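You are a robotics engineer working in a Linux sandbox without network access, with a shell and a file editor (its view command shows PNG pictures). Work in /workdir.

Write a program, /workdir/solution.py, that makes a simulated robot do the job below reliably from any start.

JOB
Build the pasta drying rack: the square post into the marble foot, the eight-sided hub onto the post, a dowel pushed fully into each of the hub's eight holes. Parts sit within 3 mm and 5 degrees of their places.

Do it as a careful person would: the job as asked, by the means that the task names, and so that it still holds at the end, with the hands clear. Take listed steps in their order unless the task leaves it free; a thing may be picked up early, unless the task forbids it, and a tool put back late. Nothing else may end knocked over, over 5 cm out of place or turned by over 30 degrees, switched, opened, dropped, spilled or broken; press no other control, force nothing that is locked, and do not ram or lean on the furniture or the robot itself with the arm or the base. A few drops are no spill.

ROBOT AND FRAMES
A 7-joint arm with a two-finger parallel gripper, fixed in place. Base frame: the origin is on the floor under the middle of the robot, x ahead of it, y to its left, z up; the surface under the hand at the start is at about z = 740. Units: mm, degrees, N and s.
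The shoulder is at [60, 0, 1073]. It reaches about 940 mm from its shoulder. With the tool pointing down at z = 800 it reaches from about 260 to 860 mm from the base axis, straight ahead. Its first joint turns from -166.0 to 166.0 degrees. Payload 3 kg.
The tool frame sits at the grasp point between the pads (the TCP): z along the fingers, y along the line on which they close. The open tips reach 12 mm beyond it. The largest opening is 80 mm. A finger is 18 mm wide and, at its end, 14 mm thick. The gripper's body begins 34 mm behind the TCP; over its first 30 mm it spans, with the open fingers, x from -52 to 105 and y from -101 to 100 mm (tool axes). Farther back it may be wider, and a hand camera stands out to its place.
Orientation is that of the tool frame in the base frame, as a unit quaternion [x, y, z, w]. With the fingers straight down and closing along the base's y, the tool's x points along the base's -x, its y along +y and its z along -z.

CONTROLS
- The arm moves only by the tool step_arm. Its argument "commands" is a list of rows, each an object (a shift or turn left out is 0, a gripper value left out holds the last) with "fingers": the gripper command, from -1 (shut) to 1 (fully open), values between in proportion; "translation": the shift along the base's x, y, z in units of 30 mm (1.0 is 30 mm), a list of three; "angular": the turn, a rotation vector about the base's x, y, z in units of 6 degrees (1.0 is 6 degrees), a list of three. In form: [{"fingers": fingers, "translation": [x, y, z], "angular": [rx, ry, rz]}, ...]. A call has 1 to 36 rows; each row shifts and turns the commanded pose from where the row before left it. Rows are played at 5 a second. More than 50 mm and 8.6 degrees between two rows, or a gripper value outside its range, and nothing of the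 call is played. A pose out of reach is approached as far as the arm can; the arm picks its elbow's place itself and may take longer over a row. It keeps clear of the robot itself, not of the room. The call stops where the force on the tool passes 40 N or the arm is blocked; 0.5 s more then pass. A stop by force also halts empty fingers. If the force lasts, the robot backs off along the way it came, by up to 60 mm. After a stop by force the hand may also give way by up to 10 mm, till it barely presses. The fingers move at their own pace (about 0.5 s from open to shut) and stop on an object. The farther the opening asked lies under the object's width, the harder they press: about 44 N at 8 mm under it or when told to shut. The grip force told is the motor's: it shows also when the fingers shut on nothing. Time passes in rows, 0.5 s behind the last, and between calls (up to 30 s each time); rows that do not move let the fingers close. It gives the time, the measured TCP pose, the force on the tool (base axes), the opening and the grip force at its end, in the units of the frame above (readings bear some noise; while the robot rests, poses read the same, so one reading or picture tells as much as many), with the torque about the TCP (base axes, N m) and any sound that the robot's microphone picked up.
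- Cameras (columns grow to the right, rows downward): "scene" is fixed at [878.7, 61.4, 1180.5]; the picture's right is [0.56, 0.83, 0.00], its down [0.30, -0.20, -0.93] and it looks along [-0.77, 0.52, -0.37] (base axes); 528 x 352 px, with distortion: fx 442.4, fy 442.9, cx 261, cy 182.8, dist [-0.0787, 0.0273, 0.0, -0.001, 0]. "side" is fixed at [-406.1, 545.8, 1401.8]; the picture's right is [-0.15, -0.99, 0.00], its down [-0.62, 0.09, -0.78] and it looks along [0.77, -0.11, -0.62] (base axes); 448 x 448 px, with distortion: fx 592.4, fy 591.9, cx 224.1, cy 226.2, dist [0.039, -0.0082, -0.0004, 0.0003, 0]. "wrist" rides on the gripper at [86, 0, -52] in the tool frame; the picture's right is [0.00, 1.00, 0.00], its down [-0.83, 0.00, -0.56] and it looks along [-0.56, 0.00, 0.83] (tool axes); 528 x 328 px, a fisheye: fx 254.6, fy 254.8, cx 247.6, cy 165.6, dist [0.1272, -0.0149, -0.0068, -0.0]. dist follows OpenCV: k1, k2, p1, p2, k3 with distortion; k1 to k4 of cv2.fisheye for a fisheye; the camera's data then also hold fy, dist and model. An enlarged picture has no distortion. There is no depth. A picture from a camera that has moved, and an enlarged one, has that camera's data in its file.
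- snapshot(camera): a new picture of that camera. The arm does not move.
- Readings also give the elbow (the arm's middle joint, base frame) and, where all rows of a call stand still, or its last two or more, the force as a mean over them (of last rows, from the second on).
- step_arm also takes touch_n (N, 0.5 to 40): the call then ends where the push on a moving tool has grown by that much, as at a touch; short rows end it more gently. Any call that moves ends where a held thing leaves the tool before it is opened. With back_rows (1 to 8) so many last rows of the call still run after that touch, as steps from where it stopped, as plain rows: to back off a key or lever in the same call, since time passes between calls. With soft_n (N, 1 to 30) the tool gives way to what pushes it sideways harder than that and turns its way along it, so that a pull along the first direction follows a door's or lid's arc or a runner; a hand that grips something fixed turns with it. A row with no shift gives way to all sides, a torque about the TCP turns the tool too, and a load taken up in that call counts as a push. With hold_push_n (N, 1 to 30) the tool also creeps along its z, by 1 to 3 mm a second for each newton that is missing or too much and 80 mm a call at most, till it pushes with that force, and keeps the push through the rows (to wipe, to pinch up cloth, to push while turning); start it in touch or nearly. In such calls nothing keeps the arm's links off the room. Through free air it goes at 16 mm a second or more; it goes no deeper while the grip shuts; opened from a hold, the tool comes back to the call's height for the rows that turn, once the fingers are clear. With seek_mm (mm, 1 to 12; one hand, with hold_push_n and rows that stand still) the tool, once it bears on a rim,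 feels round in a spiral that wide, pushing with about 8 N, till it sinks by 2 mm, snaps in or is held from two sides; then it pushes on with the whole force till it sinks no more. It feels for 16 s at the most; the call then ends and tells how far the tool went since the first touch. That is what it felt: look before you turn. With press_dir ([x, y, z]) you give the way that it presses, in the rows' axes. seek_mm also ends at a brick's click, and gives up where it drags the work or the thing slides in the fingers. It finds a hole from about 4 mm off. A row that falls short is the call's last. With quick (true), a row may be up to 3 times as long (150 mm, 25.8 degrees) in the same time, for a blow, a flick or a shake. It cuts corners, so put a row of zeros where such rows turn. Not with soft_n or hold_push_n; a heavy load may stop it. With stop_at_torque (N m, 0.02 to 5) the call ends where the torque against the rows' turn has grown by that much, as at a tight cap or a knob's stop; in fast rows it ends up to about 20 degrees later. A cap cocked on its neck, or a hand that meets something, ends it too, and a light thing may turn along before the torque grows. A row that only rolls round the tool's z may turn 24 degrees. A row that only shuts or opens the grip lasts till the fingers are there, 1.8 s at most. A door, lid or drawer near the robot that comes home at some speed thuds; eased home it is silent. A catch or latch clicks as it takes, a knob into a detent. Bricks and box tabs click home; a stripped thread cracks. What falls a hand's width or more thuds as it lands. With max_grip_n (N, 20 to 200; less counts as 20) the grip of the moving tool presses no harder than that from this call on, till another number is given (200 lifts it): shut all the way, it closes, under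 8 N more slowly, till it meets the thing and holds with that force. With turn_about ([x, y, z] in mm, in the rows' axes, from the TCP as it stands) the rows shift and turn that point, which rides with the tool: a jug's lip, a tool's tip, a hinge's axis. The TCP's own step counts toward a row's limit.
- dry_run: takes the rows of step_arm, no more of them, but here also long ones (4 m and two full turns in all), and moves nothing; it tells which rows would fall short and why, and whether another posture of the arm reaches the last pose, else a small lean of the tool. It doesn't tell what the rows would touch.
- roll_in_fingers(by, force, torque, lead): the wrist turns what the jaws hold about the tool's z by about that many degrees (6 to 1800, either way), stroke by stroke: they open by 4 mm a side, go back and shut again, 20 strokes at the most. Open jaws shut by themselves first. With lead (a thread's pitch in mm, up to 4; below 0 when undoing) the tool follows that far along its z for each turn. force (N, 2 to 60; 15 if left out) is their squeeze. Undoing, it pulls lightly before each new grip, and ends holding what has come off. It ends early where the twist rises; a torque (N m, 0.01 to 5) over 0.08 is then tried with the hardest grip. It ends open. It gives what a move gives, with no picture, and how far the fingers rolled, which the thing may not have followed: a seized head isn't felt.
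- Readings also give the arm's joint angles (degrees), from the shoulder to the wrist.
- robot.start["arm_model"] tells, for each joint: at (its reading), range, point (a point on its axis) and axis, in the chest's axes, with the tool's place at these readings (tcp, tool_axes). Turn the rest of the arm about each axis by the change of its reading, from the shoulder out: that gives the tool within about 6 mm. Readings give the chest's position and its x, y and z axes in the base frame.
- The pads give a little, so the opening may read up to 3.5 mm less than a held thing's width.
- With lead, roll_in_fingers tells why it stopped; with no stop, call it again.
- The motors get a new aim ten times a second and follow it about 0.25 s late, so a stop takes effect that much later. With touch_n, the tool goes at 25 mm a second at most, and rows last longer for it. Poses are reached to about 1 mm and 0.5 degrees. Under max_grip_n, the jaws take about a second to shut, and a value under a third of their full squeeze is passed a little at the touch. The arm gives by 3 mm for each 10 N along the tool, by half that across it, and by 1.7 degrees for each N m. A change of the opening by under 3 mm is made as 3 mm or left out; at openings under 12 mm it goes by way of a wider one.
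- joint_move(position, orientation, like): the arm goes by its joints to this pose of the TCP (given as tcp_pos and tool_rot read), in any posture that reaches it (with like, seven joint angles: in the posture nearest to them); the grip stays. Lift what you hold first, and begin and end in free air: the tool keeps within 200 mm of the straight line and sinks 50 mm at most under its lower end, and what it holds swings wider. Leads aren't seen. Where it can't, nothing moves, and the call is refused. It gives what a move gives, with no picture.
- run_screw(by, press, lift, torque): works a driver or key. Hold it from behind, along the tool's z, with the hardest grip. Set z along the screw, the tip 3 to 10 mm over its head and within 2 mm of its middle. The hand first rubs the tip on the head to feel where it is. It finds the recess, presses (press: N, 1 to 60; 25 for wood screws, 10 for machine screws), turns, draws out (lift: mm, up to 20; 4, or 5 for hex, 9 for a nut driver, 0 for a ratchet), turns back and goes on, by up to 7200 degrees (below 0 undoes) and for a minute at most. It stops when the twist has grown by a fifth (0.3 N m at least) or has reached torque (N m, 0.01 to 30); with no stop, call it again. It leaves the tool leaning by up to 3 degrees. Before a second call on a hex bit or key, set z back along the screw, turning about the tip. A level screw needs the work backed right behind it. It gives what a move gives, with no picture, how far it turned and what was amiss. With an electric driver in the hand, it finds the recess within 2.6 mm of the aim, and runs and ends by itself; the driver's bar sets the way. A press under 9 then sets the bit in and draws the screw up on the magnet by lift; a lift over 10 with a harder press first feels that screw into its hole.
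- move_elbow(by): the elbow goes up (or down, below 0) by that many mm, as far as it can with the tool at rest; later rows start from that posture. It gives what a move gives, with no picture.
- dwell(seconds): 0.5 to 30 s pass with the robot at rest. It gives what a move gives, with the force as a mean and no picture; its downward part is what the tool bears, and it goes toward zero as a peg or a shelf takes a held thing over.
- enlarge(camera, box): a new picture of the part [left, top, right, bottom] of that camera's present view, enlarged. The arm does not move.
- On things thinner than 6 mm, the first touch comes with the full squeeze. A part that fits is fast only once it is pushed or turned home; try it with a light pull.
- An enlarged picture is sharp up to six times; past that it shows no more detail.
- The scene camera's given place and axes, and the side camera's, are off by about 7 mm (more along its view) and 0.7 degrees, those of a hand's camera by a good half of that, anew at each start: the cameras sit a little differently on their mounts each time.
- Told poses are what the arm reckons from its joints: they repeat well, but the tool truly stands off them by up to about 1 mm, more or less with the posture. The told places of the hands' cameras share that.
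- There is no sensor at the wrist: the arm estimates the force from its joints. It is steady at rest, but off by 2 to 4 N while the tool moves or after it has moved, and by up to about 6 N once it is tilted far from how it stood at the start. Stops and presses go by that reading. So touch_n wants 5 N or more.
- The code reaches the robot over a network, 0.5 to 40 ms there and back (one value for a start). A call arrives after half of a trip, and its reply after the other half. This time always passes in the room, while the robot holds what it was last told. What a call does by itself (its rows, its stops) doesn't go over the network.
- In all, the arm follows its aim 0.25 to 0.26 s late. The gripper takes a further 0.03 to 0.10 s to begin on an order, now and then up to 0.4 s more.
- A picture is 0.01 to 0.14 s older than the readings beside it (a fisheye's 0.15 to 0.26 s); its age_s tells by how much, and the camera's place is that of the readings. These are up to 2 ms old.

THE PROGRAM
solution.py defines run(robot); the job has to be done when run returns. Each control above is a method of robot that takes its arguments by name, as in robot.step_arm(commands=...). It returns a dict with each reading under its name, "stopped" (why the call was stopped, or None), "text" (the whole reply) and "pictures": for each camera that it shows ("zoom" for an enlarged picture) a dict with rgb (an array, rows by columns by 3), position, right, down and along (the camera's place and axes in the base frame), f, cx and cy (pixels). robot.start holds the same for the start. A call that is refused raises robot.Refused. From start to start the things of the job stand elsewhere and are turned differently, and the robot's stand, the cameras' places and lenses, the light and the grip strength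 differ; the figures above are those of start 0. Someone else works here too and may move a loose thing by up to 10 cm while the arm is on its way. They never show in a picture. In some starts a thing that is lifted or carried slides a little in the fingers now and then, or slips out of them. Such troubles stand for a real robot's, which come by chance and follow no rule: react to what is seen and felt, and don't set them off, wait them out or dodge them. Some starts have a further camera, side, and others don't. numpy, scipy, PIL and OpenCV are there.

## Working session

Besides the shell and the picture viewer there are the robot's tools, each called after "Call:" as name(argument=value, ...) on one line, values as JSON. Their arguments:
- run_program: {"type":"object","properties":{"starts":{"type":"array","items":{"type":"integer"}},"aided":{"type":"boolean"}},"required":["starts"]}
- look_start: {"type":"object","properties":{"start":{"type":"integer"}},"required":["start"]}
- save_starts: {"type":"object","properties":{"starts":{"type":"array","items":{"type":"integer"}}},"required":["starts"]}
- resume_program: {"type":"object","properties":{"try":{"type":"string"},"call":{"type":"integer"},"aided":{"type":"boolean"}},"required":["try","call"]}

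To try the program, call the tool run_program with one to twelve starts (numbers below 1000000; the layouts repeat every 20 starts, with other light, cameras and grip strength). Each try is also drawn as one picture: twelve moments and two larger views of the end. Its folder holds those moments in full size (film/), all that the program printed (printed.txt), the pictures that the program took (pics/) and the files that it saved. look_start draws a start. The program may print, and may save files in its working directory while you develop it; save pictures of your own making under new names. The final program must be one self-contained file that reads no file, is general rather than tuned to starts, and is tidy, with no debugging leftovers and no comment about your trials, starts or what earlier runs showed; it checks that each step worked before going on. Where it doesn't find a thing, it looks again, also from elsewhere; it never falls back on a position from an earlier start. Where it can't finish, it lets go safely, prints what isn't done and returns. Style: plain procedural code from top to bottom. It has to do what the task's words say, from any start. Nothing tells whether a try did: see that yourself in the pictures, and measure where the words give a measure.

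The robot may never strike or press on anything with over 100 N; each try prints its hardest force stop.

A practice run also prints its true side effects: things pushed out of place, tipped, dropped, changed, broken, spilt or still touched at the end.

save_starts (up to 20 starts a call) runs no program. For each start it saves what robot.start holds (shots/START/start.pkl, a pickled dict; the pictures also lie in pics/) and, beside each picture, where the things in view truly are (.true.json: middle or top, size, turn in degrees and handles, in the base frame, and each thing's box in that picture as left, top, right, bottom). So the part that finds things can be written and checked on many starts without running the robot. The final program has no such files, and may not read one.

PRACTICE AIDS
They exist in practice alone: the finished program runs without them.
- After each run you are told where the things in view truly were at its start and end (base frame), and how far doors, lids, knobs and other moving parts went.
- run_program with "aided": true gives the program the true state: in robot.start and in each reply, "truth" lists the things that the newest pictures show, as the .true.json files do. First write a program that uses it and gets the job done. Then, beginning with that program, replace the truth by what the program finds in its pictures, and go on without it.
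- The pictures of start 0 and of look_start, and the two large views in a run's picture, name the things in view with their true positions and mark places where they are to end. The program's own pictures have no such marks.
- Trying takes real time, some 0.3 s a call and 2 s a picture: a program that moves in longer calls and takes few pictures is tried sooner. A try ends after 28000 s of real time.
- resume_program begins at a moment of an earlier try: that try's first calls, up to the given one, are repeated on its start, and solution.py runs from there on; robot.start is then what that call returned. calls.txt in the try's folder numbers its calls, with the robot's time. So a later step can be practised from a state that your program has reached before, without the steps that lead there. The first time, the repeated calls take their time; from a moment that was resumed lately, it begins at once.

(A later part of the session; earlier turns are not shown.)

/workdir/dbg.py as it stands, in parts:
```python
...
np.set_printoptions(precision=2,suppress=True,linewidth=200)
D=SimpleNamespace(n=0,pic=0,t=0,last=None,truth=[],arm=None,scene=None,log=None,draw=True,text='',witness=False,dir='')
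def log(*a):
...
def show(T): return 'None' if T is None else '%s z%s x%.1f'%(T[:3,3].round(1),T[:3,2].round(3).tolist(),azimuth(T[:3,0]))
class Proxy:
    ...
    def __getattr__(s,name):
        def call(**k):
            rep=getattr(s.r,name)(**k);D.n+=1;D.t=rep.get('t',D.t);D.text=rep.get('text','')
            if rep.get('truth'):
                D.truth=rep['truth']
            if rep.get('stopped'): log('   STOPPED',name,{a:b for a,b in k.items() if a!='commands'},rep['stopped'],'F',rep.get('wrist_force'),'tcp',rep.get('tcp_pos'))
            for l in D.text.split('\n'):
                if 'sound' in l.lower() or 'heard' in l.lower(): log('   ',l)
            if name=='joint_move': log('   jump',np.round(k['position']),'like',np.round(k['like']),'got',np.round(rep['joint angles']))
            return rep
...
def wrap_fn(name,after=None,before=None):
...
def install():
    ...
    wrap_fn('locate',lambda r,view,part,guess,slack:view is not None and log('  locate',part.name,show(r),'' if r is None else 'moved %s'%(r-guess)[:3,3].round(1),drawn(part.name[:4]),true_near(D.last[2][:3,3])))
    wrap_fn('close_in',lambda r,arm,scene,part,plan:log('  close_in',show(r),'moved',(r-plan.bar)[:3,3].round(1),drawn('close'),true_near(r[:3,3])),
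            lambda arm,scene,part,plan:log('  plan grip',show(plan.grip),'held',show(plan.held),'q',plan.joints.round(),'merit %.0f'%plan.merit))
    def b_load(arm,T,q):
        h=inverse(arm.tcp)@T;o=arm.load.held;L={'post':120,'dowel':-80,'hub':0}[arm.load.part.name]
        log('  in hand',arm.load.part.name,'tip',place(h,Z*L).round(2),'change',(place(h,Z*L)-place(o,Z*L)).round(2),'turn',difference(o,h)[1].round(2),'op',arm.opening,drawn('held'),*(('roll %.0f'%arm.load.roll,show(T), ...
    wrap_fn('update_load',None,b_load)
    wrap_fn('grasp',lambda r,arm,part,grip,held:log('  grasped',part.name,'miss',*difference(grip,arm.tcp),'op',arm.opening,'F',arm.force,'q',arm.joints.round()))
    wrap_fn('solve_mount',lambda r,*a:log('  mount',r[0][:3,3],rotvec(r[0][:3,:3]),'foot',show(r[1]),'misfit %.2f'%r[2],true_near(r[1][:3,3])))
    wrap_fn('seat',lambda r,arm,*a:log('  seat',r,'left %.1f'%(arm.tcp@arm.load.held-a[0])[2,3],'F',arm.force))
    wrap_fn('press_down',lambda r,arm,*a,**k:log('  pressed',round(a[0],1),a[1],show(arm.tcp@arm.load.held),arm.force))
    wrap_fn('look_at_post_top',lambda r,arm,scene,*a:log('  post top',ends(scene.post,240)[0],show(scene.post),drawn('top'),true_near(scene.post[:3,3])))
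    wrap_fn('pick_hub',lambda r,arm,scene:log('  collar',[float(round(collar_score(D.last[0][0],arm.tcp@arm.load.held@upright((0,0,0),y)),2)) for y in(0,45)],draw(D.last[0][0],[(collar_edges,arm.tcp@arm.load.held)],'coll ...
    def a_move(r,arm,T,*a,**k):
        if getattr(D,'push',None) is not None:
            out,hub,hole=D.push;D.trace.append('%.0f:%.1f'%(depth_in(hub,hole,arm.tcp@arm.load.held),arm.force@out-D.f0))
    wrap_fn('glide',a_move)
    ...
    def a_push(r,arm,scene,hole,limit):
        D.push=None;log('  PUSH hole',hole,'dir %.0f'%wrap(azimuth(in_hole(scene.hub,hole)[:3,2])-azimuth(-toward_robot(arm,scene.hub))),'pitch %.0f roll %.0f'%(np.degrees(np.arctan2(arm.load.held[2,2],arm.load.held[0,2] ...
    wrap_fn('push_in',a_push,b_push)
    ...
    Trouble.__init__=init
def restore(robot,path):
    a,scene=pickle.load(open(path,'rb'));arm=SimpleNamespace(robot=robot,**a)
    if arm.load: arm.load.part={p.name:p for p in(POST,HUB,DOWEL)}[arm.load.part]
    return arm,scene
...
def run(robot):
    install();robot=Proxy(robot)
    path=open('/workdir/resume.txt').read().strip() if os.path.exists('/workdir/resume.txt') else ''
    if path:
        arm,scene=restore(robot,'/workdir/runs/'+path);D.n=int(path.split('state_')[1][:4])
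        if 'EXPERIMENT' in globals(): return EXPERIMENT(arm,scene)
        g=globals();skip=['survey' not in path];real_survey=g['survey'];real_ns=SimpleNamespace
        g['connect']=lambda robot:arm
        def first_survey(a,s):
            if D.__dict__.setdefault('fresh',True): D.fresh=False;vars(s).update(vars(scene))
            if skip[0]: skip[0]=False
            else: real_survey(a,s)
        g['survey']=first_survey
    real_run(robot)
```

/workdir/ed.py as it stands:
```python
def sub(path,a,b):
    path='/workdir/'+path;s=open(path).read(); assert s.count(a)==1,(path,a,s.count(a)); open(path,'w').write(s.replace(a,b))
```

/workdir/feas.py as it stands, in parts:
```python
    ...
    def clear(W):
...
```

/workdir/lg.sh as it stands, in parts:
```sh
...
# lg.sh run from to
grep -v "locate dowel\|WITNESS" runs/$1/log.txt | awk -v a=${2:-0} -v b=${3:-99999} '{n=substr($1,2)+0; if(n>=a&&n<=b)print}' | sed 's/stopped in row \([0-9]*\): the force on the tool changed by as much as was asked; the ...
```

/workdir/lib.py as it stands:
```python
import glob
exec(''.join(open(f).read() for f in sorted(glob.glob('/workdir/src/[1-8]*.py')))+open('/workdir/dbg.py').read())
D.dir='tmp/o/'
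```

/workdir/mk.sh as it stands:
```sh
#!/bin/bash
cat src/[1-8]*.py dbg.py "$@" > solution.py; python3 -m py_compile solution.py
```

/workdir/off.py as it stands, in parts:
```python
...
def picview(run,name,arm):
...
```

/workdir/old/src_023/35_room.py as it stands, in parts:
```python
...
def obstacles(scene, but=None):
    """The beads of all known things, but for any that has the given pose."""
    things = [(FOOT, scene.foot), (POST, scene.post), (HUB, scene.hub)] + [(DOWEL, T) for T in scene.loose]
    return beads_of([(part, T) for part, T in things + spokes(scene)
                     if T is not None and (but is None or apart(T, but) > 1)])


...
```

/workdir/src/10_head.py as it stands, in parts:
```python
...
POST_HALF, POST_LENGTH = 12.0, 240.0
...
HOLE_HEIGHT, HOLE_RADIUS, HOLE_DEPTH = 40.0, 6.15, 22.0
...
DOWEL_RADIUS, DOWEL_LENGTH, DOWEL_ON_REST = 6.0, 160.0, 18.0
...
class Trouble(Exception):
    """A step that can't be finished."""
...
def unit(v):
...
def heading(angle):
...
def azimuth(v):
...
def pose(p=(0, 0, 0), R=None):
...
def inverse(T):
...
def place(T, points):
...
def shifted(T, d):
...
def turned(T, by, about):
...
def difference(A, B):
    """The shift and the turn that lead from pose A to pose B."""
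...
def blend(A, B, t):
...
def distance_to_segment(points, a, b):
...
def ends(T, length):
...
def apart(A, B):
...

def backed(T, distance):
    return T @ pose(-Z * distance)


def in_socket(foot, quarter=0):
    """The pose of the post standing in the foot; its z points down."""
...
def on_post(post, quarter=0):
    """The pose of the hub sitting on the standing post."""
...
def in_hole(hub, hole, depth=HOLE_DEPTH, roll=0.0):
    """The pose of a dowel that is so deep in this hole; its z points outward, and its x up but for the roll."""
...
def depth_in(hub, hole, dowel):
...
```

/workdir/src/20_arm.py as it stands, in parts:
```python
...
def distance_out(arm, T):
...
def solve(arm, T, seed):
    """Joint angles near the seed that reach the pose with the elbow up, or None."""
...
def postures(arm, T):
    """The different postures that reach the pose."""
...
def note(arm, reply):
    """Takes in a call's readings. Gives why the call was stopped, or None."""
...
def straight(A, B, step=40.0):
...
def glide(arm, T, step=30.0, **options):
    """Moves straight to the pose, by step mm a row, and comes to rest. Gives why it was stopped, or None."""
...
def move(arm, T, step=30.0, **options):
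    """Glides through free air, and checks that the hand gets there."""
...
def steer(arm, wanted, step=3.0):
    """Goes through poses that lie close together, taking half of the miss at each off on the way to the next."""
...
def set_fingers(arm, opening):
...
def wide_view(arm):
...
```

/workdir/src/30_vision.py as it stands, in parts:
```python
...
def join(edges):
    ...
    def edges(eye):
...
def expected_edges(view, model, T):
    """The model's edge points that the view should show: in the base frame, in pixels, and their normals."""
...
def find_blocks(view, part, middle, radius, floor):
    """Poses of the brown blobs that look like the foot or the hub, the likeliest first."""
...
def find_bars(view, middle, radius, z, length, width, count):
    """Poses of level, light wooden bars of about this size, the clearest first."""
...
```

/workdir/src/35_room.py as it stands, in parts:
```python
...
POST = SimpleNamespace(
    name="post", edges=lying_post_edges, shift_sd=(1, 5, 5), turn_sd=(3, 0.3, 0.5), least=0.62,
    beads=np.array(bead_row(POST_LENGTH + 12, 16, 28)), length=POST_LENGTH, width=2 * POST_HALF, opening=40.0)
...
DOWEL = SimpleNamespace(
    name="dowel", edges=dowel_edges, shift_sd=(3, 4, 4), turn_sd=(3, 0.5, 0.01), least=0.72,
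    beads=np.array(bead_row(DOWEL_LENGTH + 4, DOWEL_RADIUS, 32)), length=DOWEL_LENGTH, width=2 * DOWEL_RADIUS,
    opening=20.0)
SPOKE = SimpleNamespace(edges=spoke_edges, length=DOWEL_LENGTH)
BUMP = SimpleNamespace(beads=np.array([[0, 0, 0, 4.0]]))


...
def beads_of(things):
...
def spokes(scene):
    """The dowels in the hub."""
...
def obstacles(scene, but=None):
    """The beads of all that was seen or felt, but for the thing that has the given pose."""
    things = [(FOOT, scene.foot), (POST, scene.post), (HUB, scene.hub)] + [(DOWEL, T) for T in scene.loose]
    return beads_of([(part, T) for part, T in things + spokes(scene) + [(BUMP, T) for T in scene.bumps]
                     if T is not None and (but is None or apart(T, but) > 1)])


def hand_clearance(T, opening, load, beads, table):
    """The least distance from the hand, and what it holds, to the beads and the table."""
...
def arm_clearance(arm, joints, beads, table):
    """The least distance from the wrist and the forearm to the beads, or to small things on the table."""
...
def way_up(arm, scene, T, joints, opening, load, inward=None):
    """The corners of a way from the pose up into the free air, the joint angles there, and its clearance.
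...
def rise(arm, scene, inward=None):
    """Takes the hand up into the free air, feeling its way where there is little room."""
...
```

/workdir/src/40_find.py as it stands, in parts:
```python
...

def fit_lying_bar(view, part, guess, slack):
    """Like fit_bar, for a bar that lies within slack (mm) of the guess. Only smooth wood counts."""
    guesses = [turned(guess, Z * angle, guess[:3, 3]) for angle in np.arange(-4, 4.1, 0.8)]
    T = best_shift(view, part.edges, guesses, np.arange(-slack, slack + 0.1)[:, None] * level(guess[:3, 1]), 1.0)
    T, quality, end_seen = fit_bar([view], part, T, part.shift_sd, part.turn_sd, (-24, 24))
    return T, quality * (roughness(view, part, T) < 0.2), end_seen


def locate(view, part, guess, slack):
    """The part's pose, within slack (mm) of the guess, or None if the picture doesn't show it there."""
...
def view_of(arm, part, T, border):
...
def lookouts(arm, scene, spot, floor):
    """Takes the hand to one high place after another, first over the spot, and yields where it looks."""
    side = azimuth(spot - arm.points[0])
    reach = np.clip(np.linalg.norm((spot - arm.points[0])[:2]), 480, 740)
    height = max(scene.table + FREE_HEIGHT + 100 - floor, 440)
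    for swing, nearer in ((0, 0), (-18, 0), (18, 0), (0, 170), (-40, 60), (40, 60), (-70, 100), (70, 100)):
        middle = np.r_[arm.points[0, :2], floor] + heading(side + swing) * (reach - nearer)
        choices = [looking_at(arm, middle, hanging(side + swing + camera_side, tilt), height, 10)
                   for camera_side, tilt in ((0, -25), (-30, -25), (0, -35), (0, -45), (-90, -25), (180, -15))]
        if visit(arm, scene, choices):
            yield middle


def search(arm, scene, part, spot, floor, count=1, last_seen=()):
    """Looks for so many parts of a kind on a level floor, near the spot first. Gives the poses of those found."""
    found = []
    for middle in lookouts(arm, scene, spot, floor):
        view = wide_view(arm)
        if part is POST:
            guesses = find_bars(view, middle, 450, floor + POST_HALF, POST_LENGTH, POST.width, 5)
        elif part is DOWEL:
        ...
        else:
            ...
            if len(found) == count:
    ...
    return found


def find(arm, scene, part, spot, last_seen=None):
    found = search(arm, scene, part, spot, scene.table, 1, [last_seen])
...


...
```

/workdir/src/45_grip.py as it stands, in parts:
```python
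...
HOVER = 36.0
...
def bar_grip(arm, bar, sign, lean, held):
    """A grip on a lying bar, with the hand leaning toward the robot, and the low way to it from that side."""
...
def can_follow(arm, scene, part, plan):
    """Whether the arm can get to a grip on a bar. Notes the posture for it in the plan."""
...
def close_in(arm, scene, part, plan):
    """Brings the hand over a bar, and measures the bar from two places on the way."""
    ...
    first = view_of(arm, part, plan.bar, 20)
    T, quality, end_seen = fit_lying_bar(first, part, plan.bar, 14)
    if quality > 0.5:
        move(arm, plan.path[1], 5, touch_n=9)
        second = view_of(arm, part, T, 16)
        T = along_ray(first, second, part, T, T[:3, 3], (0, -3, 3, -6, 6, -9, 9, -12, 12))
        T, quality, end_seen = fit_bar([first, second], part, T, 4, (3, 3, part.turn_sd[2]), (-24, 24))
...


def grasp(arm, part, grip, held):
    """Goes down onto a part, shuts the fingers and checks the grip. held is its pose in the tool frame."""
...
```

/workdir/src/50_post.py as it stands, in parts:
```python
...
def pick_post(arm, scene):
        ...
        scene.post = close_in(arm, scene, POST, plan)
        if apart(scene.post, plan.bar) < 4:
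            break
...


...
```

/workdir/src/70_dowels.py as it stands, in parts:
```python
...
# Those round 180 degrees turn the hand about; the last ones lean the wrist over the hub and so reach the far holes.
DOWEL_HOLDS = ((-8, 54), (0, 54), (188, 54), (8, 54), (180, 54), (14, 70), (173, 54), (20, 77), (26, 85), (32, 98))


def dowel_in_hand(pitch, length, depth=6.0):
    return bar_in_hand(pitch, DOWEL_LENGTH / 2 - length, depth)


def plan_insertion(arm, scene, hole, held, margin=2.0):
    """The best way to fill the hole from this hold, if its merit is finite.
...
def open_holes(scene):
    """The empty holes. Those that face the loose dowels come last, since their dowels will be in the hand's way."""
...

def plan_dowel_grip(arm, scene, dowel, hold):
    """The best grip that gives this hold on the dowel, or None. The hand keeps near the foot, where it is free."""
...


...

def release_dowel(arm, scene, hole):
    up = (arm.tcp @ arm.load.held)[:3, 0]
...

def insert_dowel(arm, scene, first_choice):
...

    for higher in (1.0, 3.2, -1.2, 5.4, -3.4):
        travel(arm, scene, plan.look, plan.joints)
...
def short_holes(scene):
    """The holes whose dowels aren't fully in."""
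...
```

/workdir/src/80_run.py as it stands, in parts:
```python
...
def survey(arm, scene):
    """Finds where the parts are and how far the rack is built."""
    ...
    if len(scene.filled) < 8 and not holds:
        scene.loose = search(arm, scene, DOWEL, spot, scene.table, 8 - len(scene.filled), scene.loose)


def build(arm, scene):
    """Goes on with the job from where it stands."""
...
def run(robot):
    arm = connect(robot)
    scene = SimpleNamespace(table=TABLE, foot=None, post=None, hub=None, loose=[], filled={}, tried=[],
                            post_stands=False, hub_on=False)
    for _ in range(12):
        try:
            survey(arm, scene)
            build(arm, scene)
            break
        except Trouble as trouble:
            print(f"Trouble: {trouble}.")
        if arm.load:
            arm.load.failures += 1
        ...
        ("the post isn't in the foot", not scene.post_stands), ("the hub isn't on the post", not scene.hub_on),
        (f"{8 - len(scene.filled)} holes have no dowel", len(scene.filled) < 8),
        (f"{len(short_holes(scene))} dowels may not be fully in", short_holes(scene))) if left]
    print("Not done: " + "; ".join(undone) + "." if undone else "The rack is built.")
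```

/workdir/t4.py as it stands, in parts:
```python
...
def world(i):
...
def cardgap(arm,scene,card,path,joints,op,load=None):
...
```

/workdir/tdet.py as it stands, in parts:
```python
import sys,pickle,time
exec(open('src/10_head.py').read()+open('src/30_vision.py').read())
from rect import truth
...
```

```bash
cd /workdir; cat > /tmp/e2.py <<'E'
from ed import sub
sub('src/35_room.py','''    """The beads of all that was seen or felt, but for the thing that has the given pose."""''','''    """The beads of all known things, but for any that has the given pose."""''')
sub('src/35_room.py',''' + spokes(scene) + [(BUMP, T) for T in scene.bumps]''',''' + spokes(scene)''')
sub('src/35_room.py','''BUMP = SimpleNamespace(beads=np.array([[0, 0, 0, 4.0]]))
''','')
sub('src/10_head.py','''def backed(T, distance):''','''def ends_apart(A, B, length=DOWEL_LENGTH):
    """How far the ends of a bar at pose A lie from those at pose B, whichever way round."""
    return min(np.linalg.norm(ends(A, length) - ends(B, length)[::way], axis=1).max() for way in (1, -1))


def backed(T, distance):''')
sub('src/40_find.py','''def fit_lying_bar(view, part, guess, slack):
    """Like fit_bar, for a bar that lies within slack (mm) of the guess. Only smooth wood counts."""
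    guesses = [turned(guess, Z * angle, guess[:3, 3]) for angle in np.arange(-4, 4.1, 0.8)]
''','''def fit_lying_bar(view, part, guess, slack):
    """Like fit_bar, for a bar that lies within slack (mm) of the guess. Only smooth wood counts."""
    guesses = [turned(guess, Z * angle, guess[:3, 3]) for angle in 0.8 * np.arange(4 - slack, slack - 3)]
''')
s=open('src/40_find.py').read()
a=s.index('def search(');b=s.index('def find(')
s=s[:a]+'''def likely_poses(view, part, middle, floor, last_seen, found):
    """Yields where a part may be: what looks like it, where it was, and for a dowel close beside those found."""
    if part is POST:
        yield from find_bars(view, middle, 450, floor + POST_HALF, POST_LENGTH, POST.width, 5)
    elif part is DOWEL:
        yield from find_bars(view, middle, 450, floor + DOWEL_ON_REST, DOWEL_LENGTH, DOWEL.width, 16)
    else:
        yield from find_blocks(view, part, middle, 450, floor)
    yield from (T for T in last_seen if T is not None)
    yield from (T @ pose(Y * side) for T in found for side in (16, -16))


def search(arm, scene, part, spot, floor, count=1, last_seen=()):
    """Looks for so many parts of a kind on a level floor, near the spot first. Gives the poses of those found."""
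    def worth_a_look(T):
        all_points = part.edges(place(inverse(T), view.camera[:3, 3]))[0]
        return (all(ends_apart(T, other) > 10 for other in found)
                and 2 * len(expected_edges(view, part.edges, T)[0]) > len(all_points))

    found = []
    for middle in lookouts(arm, scene, spot, floor):
        view = wide_view(arm)
        for guess in filter(worth_a_look, likely_poses(view, part, middle, floor, last_seen, found)):
            T = locate(view_of(arm, part, guess, 30), part, guess, 9)
            if T is not None and part is DOWEL:
                ray = T[:3, 3] - view.camera[:3, 3]
                T = shifted(T, ray * (guess[2, 3] - T[2, 3]) / ray[2])
            if T is not None and worth_a_look(T):
                found.append(T)
            if len(found) == count:
                return found
    return found


'''+s[b:]
s=s.replace("(-40, 60), (40, 60), (-70, 100), (70, 100)):","(-40, 60), (40, 60)):")
open('src/40_find.py','w').write(s)

sub('src/45_grip.py','''    T, quality, end_seen = fit_lying_bar(first, part, plan.bar, 14)
    if quality > 0.5:
''','''    T, quality, end_seen = fit_lying_bar(first, part, plan.bar, 9)
    if quality < part.least:
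        T, quality, end_seen = fit_lying_bar(first, part, plan.bar, 24)
    if quality > 0.4:
''')
sub('src/45_grip.py','''T[:3, 3], (0, -3, 3, -6, 6, -9, 9, -12, 12))''','''T[:3, 3], sorted(range(-21, 22, 3), key=abs))''')
sub('src/50_post.py','''        if apart(scene.post, plan.bar) < 4:''','''        if ends_apart(scene.post, plan.bar, POST_LENGTH) < 6:''')

s=open('src/70_dowels.py').read()
a=s.index('def plan_dowel_grip(');b=s.index('def release_dowel(')
s=s[:a]+'''def at_near_end(scene, plan):
    """Whether a grip is near a dowel's middle or toward the foot, where the room is known to be free."""
    return apart(plan.grip, scene.foot) < apart(plan.bar, scene.foot) + 30


def plan_dowel_grip(arm, scene, dowel, hold):
    """The best grip that gives this hold on the dowel, or None. It keeps off the places where a grip has failed."""
    beads, plans = obstacles(scene, dowel), []
    for sign, lean, depth in product((1, -1), (12, 8, 4, 0, -8), (6, 8, 10)):
        plan = bar_grip(arm, dowel, sign, lean, dowel_in_hand(*hold, depth))
        gap = hand_clearance(plan.grip, DOWEL.opening, None, beads, scene.table)
        if gap > 0.5 and at_near_end(scene, plan) and all(apart(plan.grip, T) > 10 for T in scene.tried):
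            plans.append((3 * min(gap, 3) + 0.3 * lean - depth - 0.1 * apart(plan.grip, scene.foot), plan))
    for _, plan in sorted(plans, key=lambda item: -item[0]):
        if can_follow(arm, scene, DOWEL, plan):
            return plan
    return None


def plan_dowel(arm, scene, dowels):
    """The grip for the first of these dowels that can be taken, with the hole that it is meant for, or None."""
    for holds in (DOWEL_HOLDS, LONG_HOLDS):
        grips = {}
        for hole in open_holes(scene):
            merits = {hold: min(plan_insertion(arm, scene, hole, dowel_in_hand(*hold)).merit, 14) - rank
                      for rank, hold in enumerate(holds) if grips.get(hold, True)}
            for hold in sorted((hold for hold in merits if merits[hold] > -np.inf), key=lambda hold: -merits[hold]):
                grips[hold] = next(filter(None, (plan_dowel_grip(arm, scene, T, hold) for T in dowels)), None)
                if grips[hold]:
                    grips[hold].hole = hole
                    return grips[hold]
    return None


def plan_nudge(arm, scene, dowels):
    """The way to push one of these dowels lengthwise with shut fingers, to free its neighbour's end, or None."""
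    for lean, pitch, gap, dowel, sign, side in product((0, 8), (0, 14), (4, 12), dowels, (1, -1), (8, -8)):
        plan = bar_grip(arm, dowel, sign, lean, shifted(dowel_in_hand(pitch, -9 - gap, 14), Y * side))
        plan.hole, plan.gap, plan.along = None, gap, sign * dowel[:3, 2]
        pushed = shifted(plan.grip, plan.along * (gap + NUDGE))
        if (at_near_end(scene, plan) and hand_clearance(pushed, 0, None, obstacles(scene, dowel), scene.table) > 2
                and can_follow(arm, scene, DOWEL, plan)):
            return plan
    return None


def nudge(arm, plan, start):
    """Pushes a dowel lengthwise from the start pose. Gives the shift that the dowel has made."""
    move(arm, backed(start, HOVER), 12)
    set_fingers(arm, 0)
    steer(arm, [backed(start, HOVER - 3), backed(start, HOVER - 6)])
    if not glide(arm, arm.aim @ pose(Z * (HOVER - 6)), 4, touch_n=8):
        glide(arm, shifted(arm.aim, plan.along * (plan.gap + NUDGE)), 3, touch_n=8)
    pushed = max(difference(start, arm.tcp)[0] @ plan.along - plan.gap, 0)
    move(arm, shifted(backed(arm.aim, HOVER), -3 * plan.along), 10)
    return plan.along * pushed


def plan_next_dowel(arm, scene):
    """Plans for the dowels that have left their places first, and for those that they crowd, then for the others.

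    The farthest goes first, and none that lies under another.
    """
    def gap(T):
        return distance_to_segment(beads_of((DOWEL, S) for S in strays)[:, :2], *ends(T, DOWEL_LENGTH)[:, :2]).min()

    dowels = sorted(scene.loose, key=lambda T: -distance_out(arm, T))
    strays = [T for T in dowels if all(ends_apart(T, first) > 8 for first in scene.first_places)]
    crowd = strays + [T for T in dowels if 9 < gap(T) < 28]
    plan = crowd and (plan_dowel(arm, scene, crowd) or plan_nudge(arm, scene, crowd))
    plan = plan or plan_dowel(arm, scene, [T for T in dowels if gap(T) >= 28])
    if plan is None:
        raise Trouble("no dowel lies where the hand can grip it")
    return plan


def pick_dowel(arm, scene):
    """Picks up a dowel. Gives the hole that it is meant for."""
    for _ in range(8):
        plan = plan_next_dowel(arm, scene)
        dowel = close_in(arm, scene, DOWEL, plan)
        others = [T for T in scene.loose if T is not plan.bar]
        scene.loose = others + [dowel]
        grip = dowel @ inverse(plan.bar) @ plan.grip
        if ends_apart(dowel, plan.bar) > 5:
            continue
        if plan.hole is None:
            scene.loose[-1] = shifted(dowel, nudge(arm, plan, grip))
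            continue
        scene.tried.append(grip)
        grasp(arm, DOWEL, grip, plan.held)
        scene.loose, scene.tried = others, []
        move(arm, shifted(arm.aim, Z * 40), 8)
        rise(arm, scene)
        return plan.hole
    raise Trouble("the dowels don't lie as they seem to")


def push_in(arm, scene, hole, limit):
    """Pushes the held dowel along the hole bit by bit, till the rack pushes back. Tells whether it is in.

    The rack tips at little more than the limit (N), so the force is read at rest after each bit.
    """
    def depth():
        return depth_in(scene.hub, hole, arm.tcp @ arm.load.held)

    out = in_hole(scene.hub, hole)[:3, 2]
    forces = [arm.force @ out]
    while len(forces) < 16 and depth() < HOLE_DEPTH + 8:
        stopped = glide(arm, shifted(arm.aim, -out * 3.0), 1.5)
        forces.append(arm.force @ out)
        free = np.median(forces[:-2] or forces[:1])
        if stopped or forces[-1] - free > 1.5 * limit or min(forces[-2:]) - free > limit:
            return depth() > HOLE_DEPTH - 6
    return False


'''+s[b:]
s=s.replace('''(26, 85), (32, 98))
''','''(26, 85), (32, 98))

# Holds farther back, for a dowel that has room for the fingers only there, and how far a dowel is pushed to make room.
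LONG_HOLDS = [(pitch, length) for length in (80, 106, 130, 150) for pitch in (180, 166)]
NUDGE = 28.0
''')
s=s.replace("for higher in (1.0, 3.2, -1.2, 5.4, -3.4):","for higher in (1.0, 3.0, -1.0, 1.0):")
open('src/70_dowels.py','w').write(s)

sub('src/80_run.py','''        scene.loose = search(arm, scene, DOWEL, spot, scene.table, 8 - len(scene.filled), scene.loose)
''','''        scene.loose = search(arm, scene, DOWEL, spot, scene.table, 8 - len(scene.filled), scene.loose)
        scene.first_places = scene.first_places or list(scene.loose)
''')
sub('src/80_run.py','''loose=[], filled={}, tried=[],
                            post_stands=False, hub_on=False)
    for _ in range(12):
        try:
            survey(arm, scene)
            build(arm, scene)
            break
        except Trouble as trouble:
            print(f"Trouble: {trouble}.")
''','''loose=[], first_places=[], filled={},
                            tried=[], post_stands=False, hub_on=False)
    setbacks = [0] * 11
    while max(setbacks) < 6:
        try:
            survey(arm, scene)
            build(arm, scene)
            break
        except Trouble as trouble:
            print(f"Trouble: {trouble}.")
        setbacks[scene.post_stands + scene.hub_on + len(scene.filled)] += 1
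''')
sub('src/80_run.py','''        (f"{8 - len(scene.filled)} holes have no dowel", len(scene.filled) < 8),
        (f"{len(short_holes(scene))} dowels may not be fully in", short_holes(scene))) if left]''','''        (f"no dowel in {8 - len(scene.filled)} of the holes", len(scene.filled) < 8),
        (f"{len(short_holes(scene))} of the dowels may not be fully in", short_holes(scene))) if left]''')
sub('dbg.py',"arm=SimpleNamespace(robot=robot,**a)","arm=SimpleNamespace(robot=robot,**a);vars(scene).setdefault('first_places',list(scene.loose))")
E
python3 /tmp/e2.py; ./mk.sh; cat t18.py
```

```text
from t4 import *
import multiprocessing as mp
def one(a):
    i,seed=a
    arm,scene,card,pu,pv=world(i);t0=time.time();scene.filled={};scene.tried=[]
    if seed:
        g=np.random.default_rng(seed*100+i);scene.foot=upright(scene.foot[:3,3]+heading(g.uniform(0,360))*g.uniform(20,60),g.uniform(0,90))
    scene.post=in_socket(scene.foot);scene.hub=on_post(scene.post)
    out=['%d r%.0f'%(i,distance_out(arm,scene.hub))]
    while scene.loose:
        try: hole,p=plan_dowel(arm,scene)
        except Trouble as e: out.append('FAIL '+str([round(wrap(azimuth(in_hole(scene.hub,h)[:3,2])-azimuth(-toward_robot(arm,scene.hub)))) for h in open_holes(scene)]));break
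        scene.loose=[T for T in scene.loose if T is not p.bar]
        q=plan_insertion(arm,scene,hole,p.held,-2);look,j,m=q.look,q.joints,q.merit
        load=SimpleNamespace(part=DOWEL,held=p.held)
        up=way_up(arm,scene,look,j,12,load)[2]
        near=in_hole(scene.hub,hole,-12,q.roll)@inverse(p.held)
        cg=cardgap(arm,scene,card,[look,shifted(near,Z*65),near],j,12,load)
        out.append('%.0f:p%.0f r%d m%.0f c%d'%(wrap(azimuth(in_hole(scene.hub,hole)[:3,2])-azimuth(-toward_robot(arm,scene.hub))),np.degrees(np.arctan2(p.held[2,2],p.held[0,2]))%360,q.roll,m,cg))
        scene.filled[hole]=in_hole(np.eye(4),hole)
    return ' | '.join(out)+' %.0fs'%(time.time()-t0)
if __name__=='__main__':
    with mp.Pool(2) as p:
        for s in p.map(one,[(i,int(sys.argv[1])) for i in (map(int,sys.argv[2:]) if sys.argv[2:] else range(20))],1): print(s)
```

```bash
cd /workdir; cat > t21.py <<'E'
from t4 import *
import multiprocessing as mp
def one(a):
    i,seed=a
    arm,scene,card,pu,pv=world(i);t0=time.time();scene.filled={};scene.tried=[];scene.first_places=list(scene.loose)
    g=np.random.default_rng(seed*100+i);n=g.integers(0,7)
    scene.post=in_socket(scene.foot);scene.hub=on_post(scene.post)
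    out=['%d r%.0f n%d'%(i,distance_out(arm,scene.hub),n)];dropped=False
    for _ in range(16):
        if not scene.loose: break
        if len(scene.filled)==n and not dropped:
            L=sorted(scene.loose,key=lambda T:-distance_out(arm,T));dropped=True
            k=min(g.integers(0,2),len(L)-2);T=shifted(blend(L[k],L[k+1],.5),L[0][:3,2]*g.uniform(-6,6))
            scene.loose=L[1:]+[T];out.append('DROP%d'%k)
        try: p=plan_next_dowel(arm,scene)
        except Trouble as e: out.append('FAIL');break
        scene.loose=[T for T in scene.loose if T is not p.bar]
        cg=cardgap(arm,scene,card,p.path,p.joints,20)
        if p.hole is None:
            scene.loose.append(shifted(p.bar,p.along*NUDGE));out.append('nudge c%d'%cg);continue
        hole=p.hole
        q=plan_insertion(arm,scene,hole,p.held,-2)
        load=SimpleNamespace(part=DOWEL,held=p.held)
        L=shifted(p.grip,Z*40);j=solve(arm,L,p.joints);c,_,gap=way_up(arm,scene,L,j,12,load)
        cg2=cardgap(arm,scene,card,straight(L,c[0],20)+straight(*c,20),j,12,load) if c else -999
        c,_,gap3=way_up(arm,scene,q.look,q.joints,12,load)
        out.append('p%.0f L%.0f up%.0f/%d/%.0f'%(np.degrees(np.arctan2(p.held[2,2],p.held[0,2]))%360,80-inverse(p.held)[2,3]*-1,gap,cg2,gap3))
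        scene.filled[hole]=in_hole(np.eye(4),hole)
    return ' | '.join(out)+' %.0fs'%(time.time()-t0)
if __name__=='__main__':
    with mp.Pool(2) as p:
        for s in p.map(one,[(i,int(sys.argv[1])) for i in (map(int,sys.argv[2:]) if sys.argv[2:] else range(20))],1): print(s)
E
time python3 t21.py 1
```

```text
0 r641 n5 | p188 L55 up33/12/54 | p352 L55 up38/46/53 | p352 L55 up48/79/54 | p352 L55 up52/113/54 | p352 L55 up52/147/54 | DROP1 | nudge c203 | nudge c252 | p180 L150 up51/233/55 | p352 L55 up50/218/54 | p352 L55 up43/248/54 7s
1 r700 n2 | p352 L55 up29/20/35 | p180 L54 up24/52/52 | DROP1 | nudge c111 | nudge c160 | p180 L150 up24/141/55 | p8 L53 up52/122/53 | p352 L55 up52/158/53 | p352 L55 up52/188/54 | p352 L55 up50/222/54 | p352 L55 up50/265/54 6s
2 r687 n3 | p188 L55 up39/52/52 | p352 L55 up52/86/54 | p8 L53 up29/119/54 | DROP0 | nudge c161 | p166 L149 up48/184/58 | p352 L55 up57/180/54 | p352 L55 up52/221/54 | p352 L55 up52/251/54 | p352 L55 up69/280/54 5s
3 r658 n3 | p188 L55 up41/45/54 | p352 L55 up50/79/54 | p0 L54 up53/113/55 | DROP0 | nudge c195 | p166 L149 up48/173/52 | p352 L55 up52/181/54 | p352 L55 up52/215/54 | p352 L55 up52/248/54 | p352 L55 up28/277/54 5s
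4 r647 n4 | p352 L55 up52/46/54 | p188 L55 up52/80/54 | p352 L55 up52/114/54 | p0 L54 up53/147/55 | DROP1 | nudge c205 | nudge c255 | p180 L150 up51/241/53 | p352 L55 up52/195/54 | p352 L55 up52/219/54 | p352 L55 up50/271/54 5s
5 r664 n1 | p188 L55 up52/16/54 | DROP1 | nudge c78 | nudge c93 | p180 L150 up52/121/55 | nudge c105 | p166 L149 up52/79/58 | p0 L54 up58/103/55 | p352 L55 up52/149/54 | p352 L55 up52/175/54 | p352 L55 up52/204/54 | p352 L55 up35/230/54 9s
6 r624 n3 | p188 L55 up12/54/54 | p352 L55 up21/83/54 | p352 L55 up37/117/53 | DROP1 | nudge c179 | nudge c228 | p166 L149 up49/206/54 | p352 L55 up52/180/54 | p352 L55 up52/209/54 | p352 L55 up52/252/54 | p352 L55 up57/284/54 6s
7 r676 n0 | DROP1 | p188 L55 up34/133/54 | p0 L54 up49/166/53 | p352 L55 up53/201/54 | p352 L55 up52/235/59 | p352 L55 up73/273/54 | FAIL 10s
8 r559 n0 | DROP1 | nudge c86 | p0 L54 up53/115/55 | p188 L55 up52/149/54 | p352 L55 up52/183/54 | p352 L55 up52/217/54 | p352 L55 up73/230/54 | FAIL 9s
9 r715 n3 | p188 L55 up16/47/54 | p352 L55 up17/54/54 | p173 L53 up18/110/52 | DROP1 | nudge c169 | nudge c182 | p180 L150 up40/192/60 | nudge c187 | p180 L150 up38/165/55 | p14 L69 up57/179/52 | p352 L55 up46/223/54 | p352 L55 up55/264/54 8s
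10 r616 n4 | p188 L55 up13/30/54 | p352 L55 up23/63/54 | p352 L55 up39/97/54 | p352 L55 up51/131/54 | DROP1 | nudge c193 | nudge c241 | p180 L150 up50/221/55 | p352 L55 up52/201/54 | p352 L55 up50/234/54 | p352 L55 up48/266/54 6s
11 r587 n3 | p188 L55 up45/14/54 | p352 L55 up48/48/54 | p352 L55 up52/82/54 | DROP0 | nudge c157 | p180 L150 up38/143/55 | p352 L55 up52/133/54 | p352 L55 up52/176/54 | p352 L55 up52/205/54 | p352 L55 up39/209/54 5s
12 r695 n1 | p188 L55 up52/36/52 | DROP0 | nudge c89 | p180 L150 up25/96/55 | p8 L53 up57/96/54 | p352 L55 up52/136/54 | p352 L55 up53/170/53 | p352 L55 up52/204/54 | p352 L55 up52/237/54 | p352 L55 up22/279/54 5s
13 r720 n2 | p352 L55 up40/37/54 | p173 L53 up27/69/52 | DROP0 | nudge c142 | p180 L150 up19/125/55 | p20 L75 up52/136/52 | p352 L55 up52/172/53 | p352 L55 up52/206/54 | p352 L55 up52/240/54 | p352 L55 up63/282/54 4s
14 r682 n1 | p188 L55 up31/12/54 | DROP1 | nudge c90 | nudge c133 | p180 L150 up25/111/55 | p8 L53 up52/80/53 | p352 L55 up52/113/59 | p352 L55 up52/147/54 | p352 L55 up52/181/54 | p352 L55 up52/207/54 | p352 L55 up59/247/54 7s
15 r731 n4 | p352 L55 up47/14/54 | p173 L53 up33/47/52 | p352 L55 up52/82/54 | p26 L81 up53/96/51 | DROP1 | nudge c174 | nudge c224 | p166 L149 up49/208/58 | p352 L55 up52/179/54 | p352 L55 up52/206/54 | p352 L55 up65/257/54 6s
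16 r625 n1 | p352 L55 up39/40/52 | DROP0 | nudge c99 | p180 L150 up25/118/52 | p352 L55 up57/101/54 | p352 L55 up52/142/54 | p352 L55 up52/174/54 | p352 L55 up52/200/54 | p352 L55 up37/227/54 | p352 L55 up59/246/54 5s
17 r613 n0 | DROP1 | p188 L55 up30/106/54 | p352 L55 up44/140/54 | p352 L55 up52/174/54 | p352 L55 up52/208/54 | p352 L55 up41/250/54 | FAIL 9s
18 r740 n2 | p188 L55 up22/10/52 | p352 L55 up38/44/54 | DROP1 | nudge c172 | nudge c156 | p180 L150 up20/126/55 | nudge c130 | p180 L150 up52/152/60 | p26 L82 up55/92/53 | p20 L75 up52/175/51 | p352 L55 up52/212/54 | p352 L55 up72/254/54 8s
19 r704 n2 | p0 L54 up14/50/36 | p173 L53 up11/68/52 | DROP1 | nudge c182 | nudge c150 | p180 L150 up18/160/36 | p8 L53 up52/136/53 | p352 L55 up52/172/53 | p352 L55 up52/204/54 | p352 L55 up52/238/54 | p352 L55 up56/281/54 6s
real	1m8.239s
user	2m9.456s
sys	0m0.175s
```

```bash
cd /workdir; sed -i 's/product((0, 8), (0, 14), (4, 12), dowels/product((0, 8), (0, -14), (4, 12), dowels/' src/70_dowels.py; python3 t21.py 1 7 8 17; (python3 t21.py 2; python3 t21.py 3) | grep FAIL
```

```text
7 r676 n0 | DROP1 | nudge c103 | p188 L55 up34/133/54 | p0 L54 up49/166/53 | p352 L55 up53/201/54 | p352 L55 up52/235/59 | p352 L55 up73/273/54 | FAIL 12s
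8 r559 n0 | DROP1 | nudge c86 | p0 L54 up53/115/55 | p188 L55 up52/149/54 | p352 L55 up52/183/54 | p352 L55 up52/217/54 | p352 L55 up73/230/54 | FAIL 9s
17 r613 n0 | DROP1 | p188 L55 up30/106/54 | p352 L55 up44/140/54 | p352 L55 up52/174/54 | p352 L55 up52/208/54 | p352 L55 up41/250/54 | FAIL 9s
0 r641 n0 | DROP1 | nudge c97 | p188 L55 up33/113/54 | p352 L55 up52/147/53 | p352 L55 up52/181/54 | p352 L55 up52/215/54 | p352 L55 up72/257/54 | FAIL 13s
8 r559 n6 | p0 L54 up10/10/55 | p188 L55 up24/47/54 | p352 L55 up34/81/54 | p352 L55 up49/115/54 | p352 L55 up52/149/54 | p352 L55 up52/183/54 | DROP0 | FAIL 4s
10 r616 n1 | p188 L55 up13/30/54 | DROP1 | nudge c140 | p352 L55 up52/165/54 | p352 L55 up52/199/54 | p352 L55 up52/232/54 | p352 L55 up74/266/54 | FAIL 10s
0 r641 n0 | DROP1 | nudge c97 | p188 L55 up33/113/54 | p352 L55 up52/147/53 | p352 L55 up52/181/54 | p352 L55 up52/215/54 | p352 L55 up72/257/54 | FAIL 13s
10 r616 n0 | DROP1 | p188 L55 up25/131/54 | p352 L55 up52/165/54 | p352 L55 up52/199/54 | p352 L55 up52/232/54 | p352 L55 up74/266/54 | FAIL 12s
17 r613 n1 | p188 L55 up29/4/54 | DROP1 | nudge c127 | p352 L55 up44/140/54 | p352 L55 up52/174/54 | p352 L55 up52/208/54 | p352 L55 up41/250/54 | FAIL 10s
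18 r740 n0 | DROP1 | nudge c100 | p188 L55 up51/111/52 | p352 L55 up52/145/54 | p26 L81 up53/144/53 | p352 L55 up52/212/54 | p8 L53 up72/256/59 | FAIL 12s
```

```bash
cd /workdir; cat > t22.py <<'E'
from t4 import *
for i,k in((17,2),(10,1),(7,1),(0,1)):
    arm,scene,card,pu,pv=world(i);scene.filled={};scene.tried=[];scene.first_places=list(scene.loose)
    scene.post=in_socket(scene.foot);scene.hub=on_post(scene.post)
    L=sorted(scene.loose,key=lambda T:-distance_out(arm,T));T=blend(L[k],L[k+1],.5);scene.loose=L[1:]+[T]
    for dowel in L[k],L[k+1]:
      for pitch,sign,side in product((0,-14,-25),(1,-1),(8,-8)):
        plan = bar_grip(arm, dowel, sign, 0, shifted(dowel_in_hand(pitch, -13, 14), Y * side))
        pushed = shifted(plan.grip, sign*dowel[:3,2] * 32)
        g=hand_clearance(pushed, 0, None, obstacles(scene, dowel), scene.table)
        if at_near_end(scene,plan) and g>0:
            beads=obstacles(scene,dowel)
            js=postures(arm,plan.path[0])
            print(i,pitch,side,'%.1f'%g,'hand',[round(hand_clearance(P,20,None,beads,740),1) for P in plan.path],'arm',[[round(arm_clearance(arm,solve(arm,P,j),beads,740)) for P in plan.path if solve(arm,P,j) is not None] for j in js],[ (round(j[6]),round(way_up(arm,scene,plan.path[0],j,20,None,plan.inward)[2])) for j in js],can_follow(arm,scene,DOWEL,plan))
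E
python3 t22.py | sed 's/np.float64//g'
```

```text
17 0 8 5.2 hand [(-10.0), (14.0), (1.8)] arm [[20, -44, -43]] [(-78, 7)] False
17 -14 8 5.0 hand [(34.4), (28.7), (1.1)] arm [[30, -10, -27]] [(-100, 28)] False
17 -25 8 5.0 hand [(59.9), (24.7), (0.0)] arm [[50, 31, 9]] [(-116, 62)] True
17 0 -8 5.2 hand [(-9.1), (6.4), (2.8)] arm [[29, -13, -13]] [(-77, 11)] False
17 -14 -8 5.0 hand [(33.5), (28.7), (2.1)] arm [[56, -5, -22]] [(-102, 28)] False
17 -25 -8 5.0 hand [(59.7), (24.7), (1.0)] arm [[63, 25, 1]] [(-120, 61)] False
10 0 8 5.2 hand [(-14.7), (-5.0), (-4.7)] arm [[6, -27, -26]] [(-72, -12)] False
10 -14 8 5.0 hand [(14.9), (25.9), (1.6)] arm [[46, -18, -35]] [(-96, 12)] False
10 -25 8 5.0 hand [(47.4), (24.7), (0.6)] arm [[49, 10, -15]] [(-115, 42)] False
10 0 -8 5.2 hand [(-0.6), (-5.0), (-4.5)] arm [[32, -2, -1]] [(-70, 15)] False
10 -14 -8 5.0 hand [(27.6), (26.0), (1.5)] arm [[72, 5, -9]] [(-99, 22)] False
10 -25 -8 5.0 hand [(55.9), (24.7), (0.4)] arm [[71, 16, -9]] [(-120, 51)] False
7 0 8 5.3 hand [(-10.0), (-0.1), (2.6)] arm [[14, -18, -18]] [(-67, -6)] False
7 -14 8 5.1 hand [(25.1), (28.7), (1.8)] arm [[59, 0, -14]] [(-88, 20)] False
7 -25 8 5.1 hand [(57.1), (24.7), (0.7)] arm [[63, 26, 4]] [(-107, 53)] False
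7 0 -8 5.3 hand [(-1.8), (-0.4), (2.1)] arm [[37, 8, 9]] [(-65, 18)] False
7 -14 -8 5.1 hand [(33.3), (28.7), (1.3)] arm [[78, 23, 12]] [(-90, 33)] True
7 -25 -8 5.1 hand [(59.7), (24.7), (0.3)] arm [[86, 33, 12]] [(-111, 60)] True
0 0 8 5.0 hand [(-10.0), (12.9), (1.9)] arm [[12, -27, -26]] [(-63, 0)] False
0 -14 8 4.8 hand [(27.4), (28.7), (1.1)] arm [[44, -2, -16]] [(-85, 21)] False
0 -25 8 4.8 hand [(59.2), (24.7), (0.1)] arm [[52, 28, 6]] [(-106, 54)] True
0 0 -8 5.0 hand [(-10.0), (-1.6), (2.5)] arm [[21, 4, 4]] [(-61, -1)] False
0 -14 -8 4.8 hand [(26.5), (28.7), (1.7)] arm [[65, 9, -5]] [(-86, 20)] False
0 -25 -8 4.8 hand [(58.4), (24.7), (0.7)] arm [[67, 25, 1]] [(-110, 54)] False
```

```bash
cd /workdir; cat > /tmp/e3.py <<'E'
from ed import sub
f='src/70_dowels.py'
sub(f,'''def at_near_end(scene, plan):
    """Whether a grip is near a dowel's middle or toward the foot, where the room is known to be free."""
    return apart(plan.grip, scene.foot) < apart(plan.bar, scene.foot) + 30
''','''def outward(scene, plan):
    """How much farther a grip is from the foot, where the room is known to be free, than the dowel's middle."""
    return apart(plan.grip, scene.foot) - apart(plan.bar, scene.foot)
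''')
sub(f,"def plan_dowel_grip(arm, scene, dowel, hold):","def plan_dowel_grip(arm, scene, dowel, hold, leeway):")
sub(f,"gap > 0.5 and at_near_end(scene, plan) and","gap > 0.5 and outward(scene, plan) < leeway and")
sub(f,"def plan_dowel(arm, scene, dowels):","def plan_dowel(arm, scene, dowels, leeway):")
sub(f,"(plan_dowel_grip(arm, scene, T, hold) for T in dowels)","(plan_dowel_grip(arm, scene, T, hold, leeway) for T in dowels)")
sub(f,"def plan_nudge(arm, scene, dowels):","def plan_nudge(arm, scene, dowels, leeway):")
sub(f,'''        if (at_near_end(scene, plan) and hand_clearance(pushed, 0, None, obstacles(scene, dowel), scene.table) > 2
                and can_follow(arm, scene, DOWEL, plan)):''','''        gap = hand_clearance(pushed, 0, None, obstacles(scene, dowel), scene.table)
        if gap > 2 and outward(scene, plan) < leeway and can_follow(arm, scene, DOWEL, plan):''')
sub(f,'''    for lean, pitch, gap, dowel, sign, side in product((0, 8), (0, -14), (4, 12), dowels, (1, -1), (8, -8)):
        plan = bar_grip(arm, dowel, sign, lean, shifted(dowel_in_hand(pitch, -9 - gap, 14), Y * side))
        plan.hole, plan.gap, plan.along = None, gap, sign * dowel[:3, 2]
        pushed = shifted(plan.grip, plan.along * (gap + NUDGE))
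''','''    for lean, pitch, run_up, dowel, sign, side in product((0, 8, -8), (0, -14), (4, 12), dowels, (1, -1), (8, -8)):
        plan = bar_grip(arm, dowel, sign, lean, shifted(dowel_in_hand(pitch, -9 - run_up, 14), Y * side))
        plan.hole, plan.run_up, plan.along = None, run_up, sign * dowel[:3, 2]
        pushed = shifted(plan.grip, plan.along * (run_up + NUDGE))
''')
sub(f,"(plan.gap + NUDGE)","(plan.run_up + NUDGE)")
sub(f,"@ plan.along - plan.gap, 0)","@ plan.along - plan.run_up, 0)")
sub(f,'''    plan = crowd and (plan_dowel(arm, scene, crowd) or plan_nudge(arm, scene, crowd))
    plan = plan or plan_dowel(arm, scene, [T for T in dowels if gap(T) >= 28])
    if plan is None:
        raise Trouble("no dowel lies where the hand can grip it")
    return plan
''','''    for group, leeway in product((crowd, [T for T in dowels if gap(T) >= 28]), (30, DOWEL_LENGTH)):
        plan = group and (plan_dowel(arm, scene, group, leeway) or plan_nudge(arm, scene, group, leeway))
        if plan:
            return plan
    raise Trouble("no dowel lies where the hand can grip it")
''')
E
python3 /tmp/e3.py; (python3 t21.py 1 7 8 17; python3 t21.py 2 0 8 10; python3 t21.py 3 0 10 17 18; python3 t21.py 4 | grep FAIL;python3 t21.py 5 | grep FAIL) | sed 's/ p352 L55 up[0-9/]* |/ ./g'
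```

```text
7 r676 n0 | DROP1 | nudge c103 | p180 L150 up53/81/52 | nudge c103 | p180 L150 up12/85/55 | p0 L54 up58/96/53 | . . . . p352 L55 up66/273/54 10s
8 r559 n0 | DROP1 | nudge c86 | p180 L150 up53/67/55 | nudge c88 | p180 L150 up17/54/55 | . . . . . p352 L55 up37/230/54 8s
17 r613 n0 | DROP1 | nudge c5 | nudge c22 | p180 L150 up53/61/55 | nudge c48 | p180 L150 up50/67/55 | . . . . . p352 L55 up26/209/54 16s
0 r641 n0 | DROP1 | nudge c97 | p180 L150 up53/72/55 | nudge c62 | p166 L149 up11/62/54 | . . . . . p352 L55 up63/257/54 12s
8 r559 n6 | p0 L54 up10/10/55 | p188 L55 up24/47/54 | . . . . DROP0 | nudge c240 | p180 L150 up52/169/55 | p352 L55 up34/216/54 8s
10 r616 n1 | p188 L55 up13/30/54 | DROP1 | nudge c140 | p166 L149 up53/130/54 | nudge c139 | p180 L150 up23/104/55 | . . . . p352 L55 up48/266/54 9s
0 r641 n0 | DROP1 | nudge c97 | p180 L150 up53/72/55 | nudge c62 | p166 L149 up11/76/51 | . . . . . p352 L55 up63/257/54 12s
10 r616 n0 | DROP1 | nudge c59 | nudge c100 | p180 L150 up49/104/55 | . . . . . . p352 L55 up48/266/54 14s
17 r613 n1 | p188 L55 up29/4/54 | DROP1 | nudge c127 | p180 L150 up53/74/55 | nudge c64 | p166 L149 up48/94/54 | . . . . p352 L55 up26/209/54 11s
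18 r740 n0 | DROP1 | nudge c100 | p180 L150 up53/61/60 | nudge c83 | p180 L150 up18/92/55 | p26 L82 up56/62/53 | p8 L53 up27/113/59 | . . . p352 L55 up72/254/54 9s
```

```bash
cd /workdir; cat > /tmp/e4.py <<'E'
from ed import sub
sub('dbg.py','''def restore(robot,path):''','''def install_drops(robot):
    if not os.path.exists('/workdir/drops.txt'): return
    cfg=eval(open('/workdir/drops.txt').read());g=np.random.default_rng(int(robot.start0['pictures']['wrist']['rgb'].astype(int).sum())+cfg.get('seed',0));left=dict(cfg['max'])
    def a_grasp(r,arm,part,*a):
        if left.get(part.name,0)>0 and g.random()<cfg[part.name] and arm.tcp[2,3]<900:
            left[part.name]-=1;arm.load.drop_at=arm.tcp[2,3]+g.uniform(*cfg['h'])
    wrap_fn('grasp',a_grasp)
    real=globals()['glide']
    def glide(arm,T,step=30.0,**k):
        h=getattr(arm.load,'drop_at',1e9)
        if T[2,3]<h: return real(arm,T,step,**k)
        P=blend(arm.aim,T,np.clip((h-arm.aim[2,3])/max(T[2,3]-arm.aim[2,3],1),0,1));real(arm,P,step,**k)
        d=unit(T[:3,3]-P[:3,3])*8+np.r_[g.normal(0,cfg.get('kick',5),2),0];name=arm.load.part.name
        if name=='hub' and cfg.get('tip'): real(arm,turned(P,heading(g.uniform(0,360))*g.uniform(*cfg['tip']),P[:3,3]),10)
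        log('  TEST DROP',name,'at',P[:3,3].round())
        arm.robot.step_arm(commands=[{'translation':(d/30).tolist()},{'translation':(d/30).tolist(),'fingers':(arm.load.part.width+8)/40-1},{'translation':(d/30).tolist()},{'translation':(d/30).tolist()}])
        note(arm,arm.robot.step_arm(commands=[{'fingers':-1},{},{}]))
    globals()['glide']=glide
    def a_survey(r,arm,scene):
        log('  loose',[(T[:3,3].round().tolist(),round(azimuth(T[:3,2]))%180) for T in scene.loose])
        log('  true ',sorted((t['centre'],(t.get('yaw',0)+90)%180,t.get('tilt')) for t in D.all.values() if 'dowel'==t['name'] and t['centre'][2]<900))
    wrap_fn('survey',a_survey,lambda *a:D.all.clear())
def restore(robot,path):''')
sub('dbg.py',"                D.truth=rep['truth']\n","                D.truth=rep['truth'];D.all.update({tuple(t['centre']):t for t in D.truth})\n")
sub('dbg.py',"D=SimpleNamespace(","D=SimpleNamespace(all={},")
sub('dbg.py',"install();robot=Proxy(robot)","install();robot=Proxy(robot);install_drops(robot)")
sub('dbg.py',"    wrap_fn('solve_mount'","    wrap_fn('nudge',lambda r,arm,plan,start:log('  NUDGED',r,'start',show(start)))\n    wrap_fn('solve_mount'")
sub('dbg.py',"'pitch %.0f roll %.0f'%(","'len %.0f pitch %.0f roll %.0f'%(80+inverse(arm.load.held)[2,3],")
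E
python3 /tmp/e4.py; echo "dict(post=0.4,hub=0,dowel=0.4,h=(30,110),max=dict(post=1,dowel=3))" > drops.txt; ./mk.sh; cat > t23.py <<'E'
from off import *
# replay the dowel search of start 21 on its wide picture
run='023_start21'
arm,scene=restore(None,f'runs/{run}/state_0193_pick_dowel.pkl')
v=picview(run,'200_wrist',arm)
for T in list(likely_poses(v,DOWEL,scene.foot[:3,3],740,[],[])): print(show(T))
E
python3 t23.py | head -20; ls resume.txt
```

```text
[515.9 342.4 758. ] z[-0.609, 0.793, 0.0] x0.0
[487.9 322.4 758. ] z[-0.643, 0.766, 0.0] x0.0
[619.9 428.4 758. ] z[-0.643, 0.766, 0.0] x0.0
[461.9 302.4 758. ] z[-0.643, 0.766, 0.0] x0.0
[463.9 370.4 758. ] z[0.766, 0.643, 0.0] x0.0
[541.9 362.4 758. ] z[-0.643, 0.766, 0.0] x0.0
[539.9 306.4 758. ] z[0.766, 0.643, 0.0] x0.0
[565.9 450.4 758. ] z[0.737, 0.676, 0.0] x0.0
[655.9 398.4 758. ] z[0.766, 0.643, 0.0] x0.0ls: cannot access 'resume.txt': No such file or directory
```

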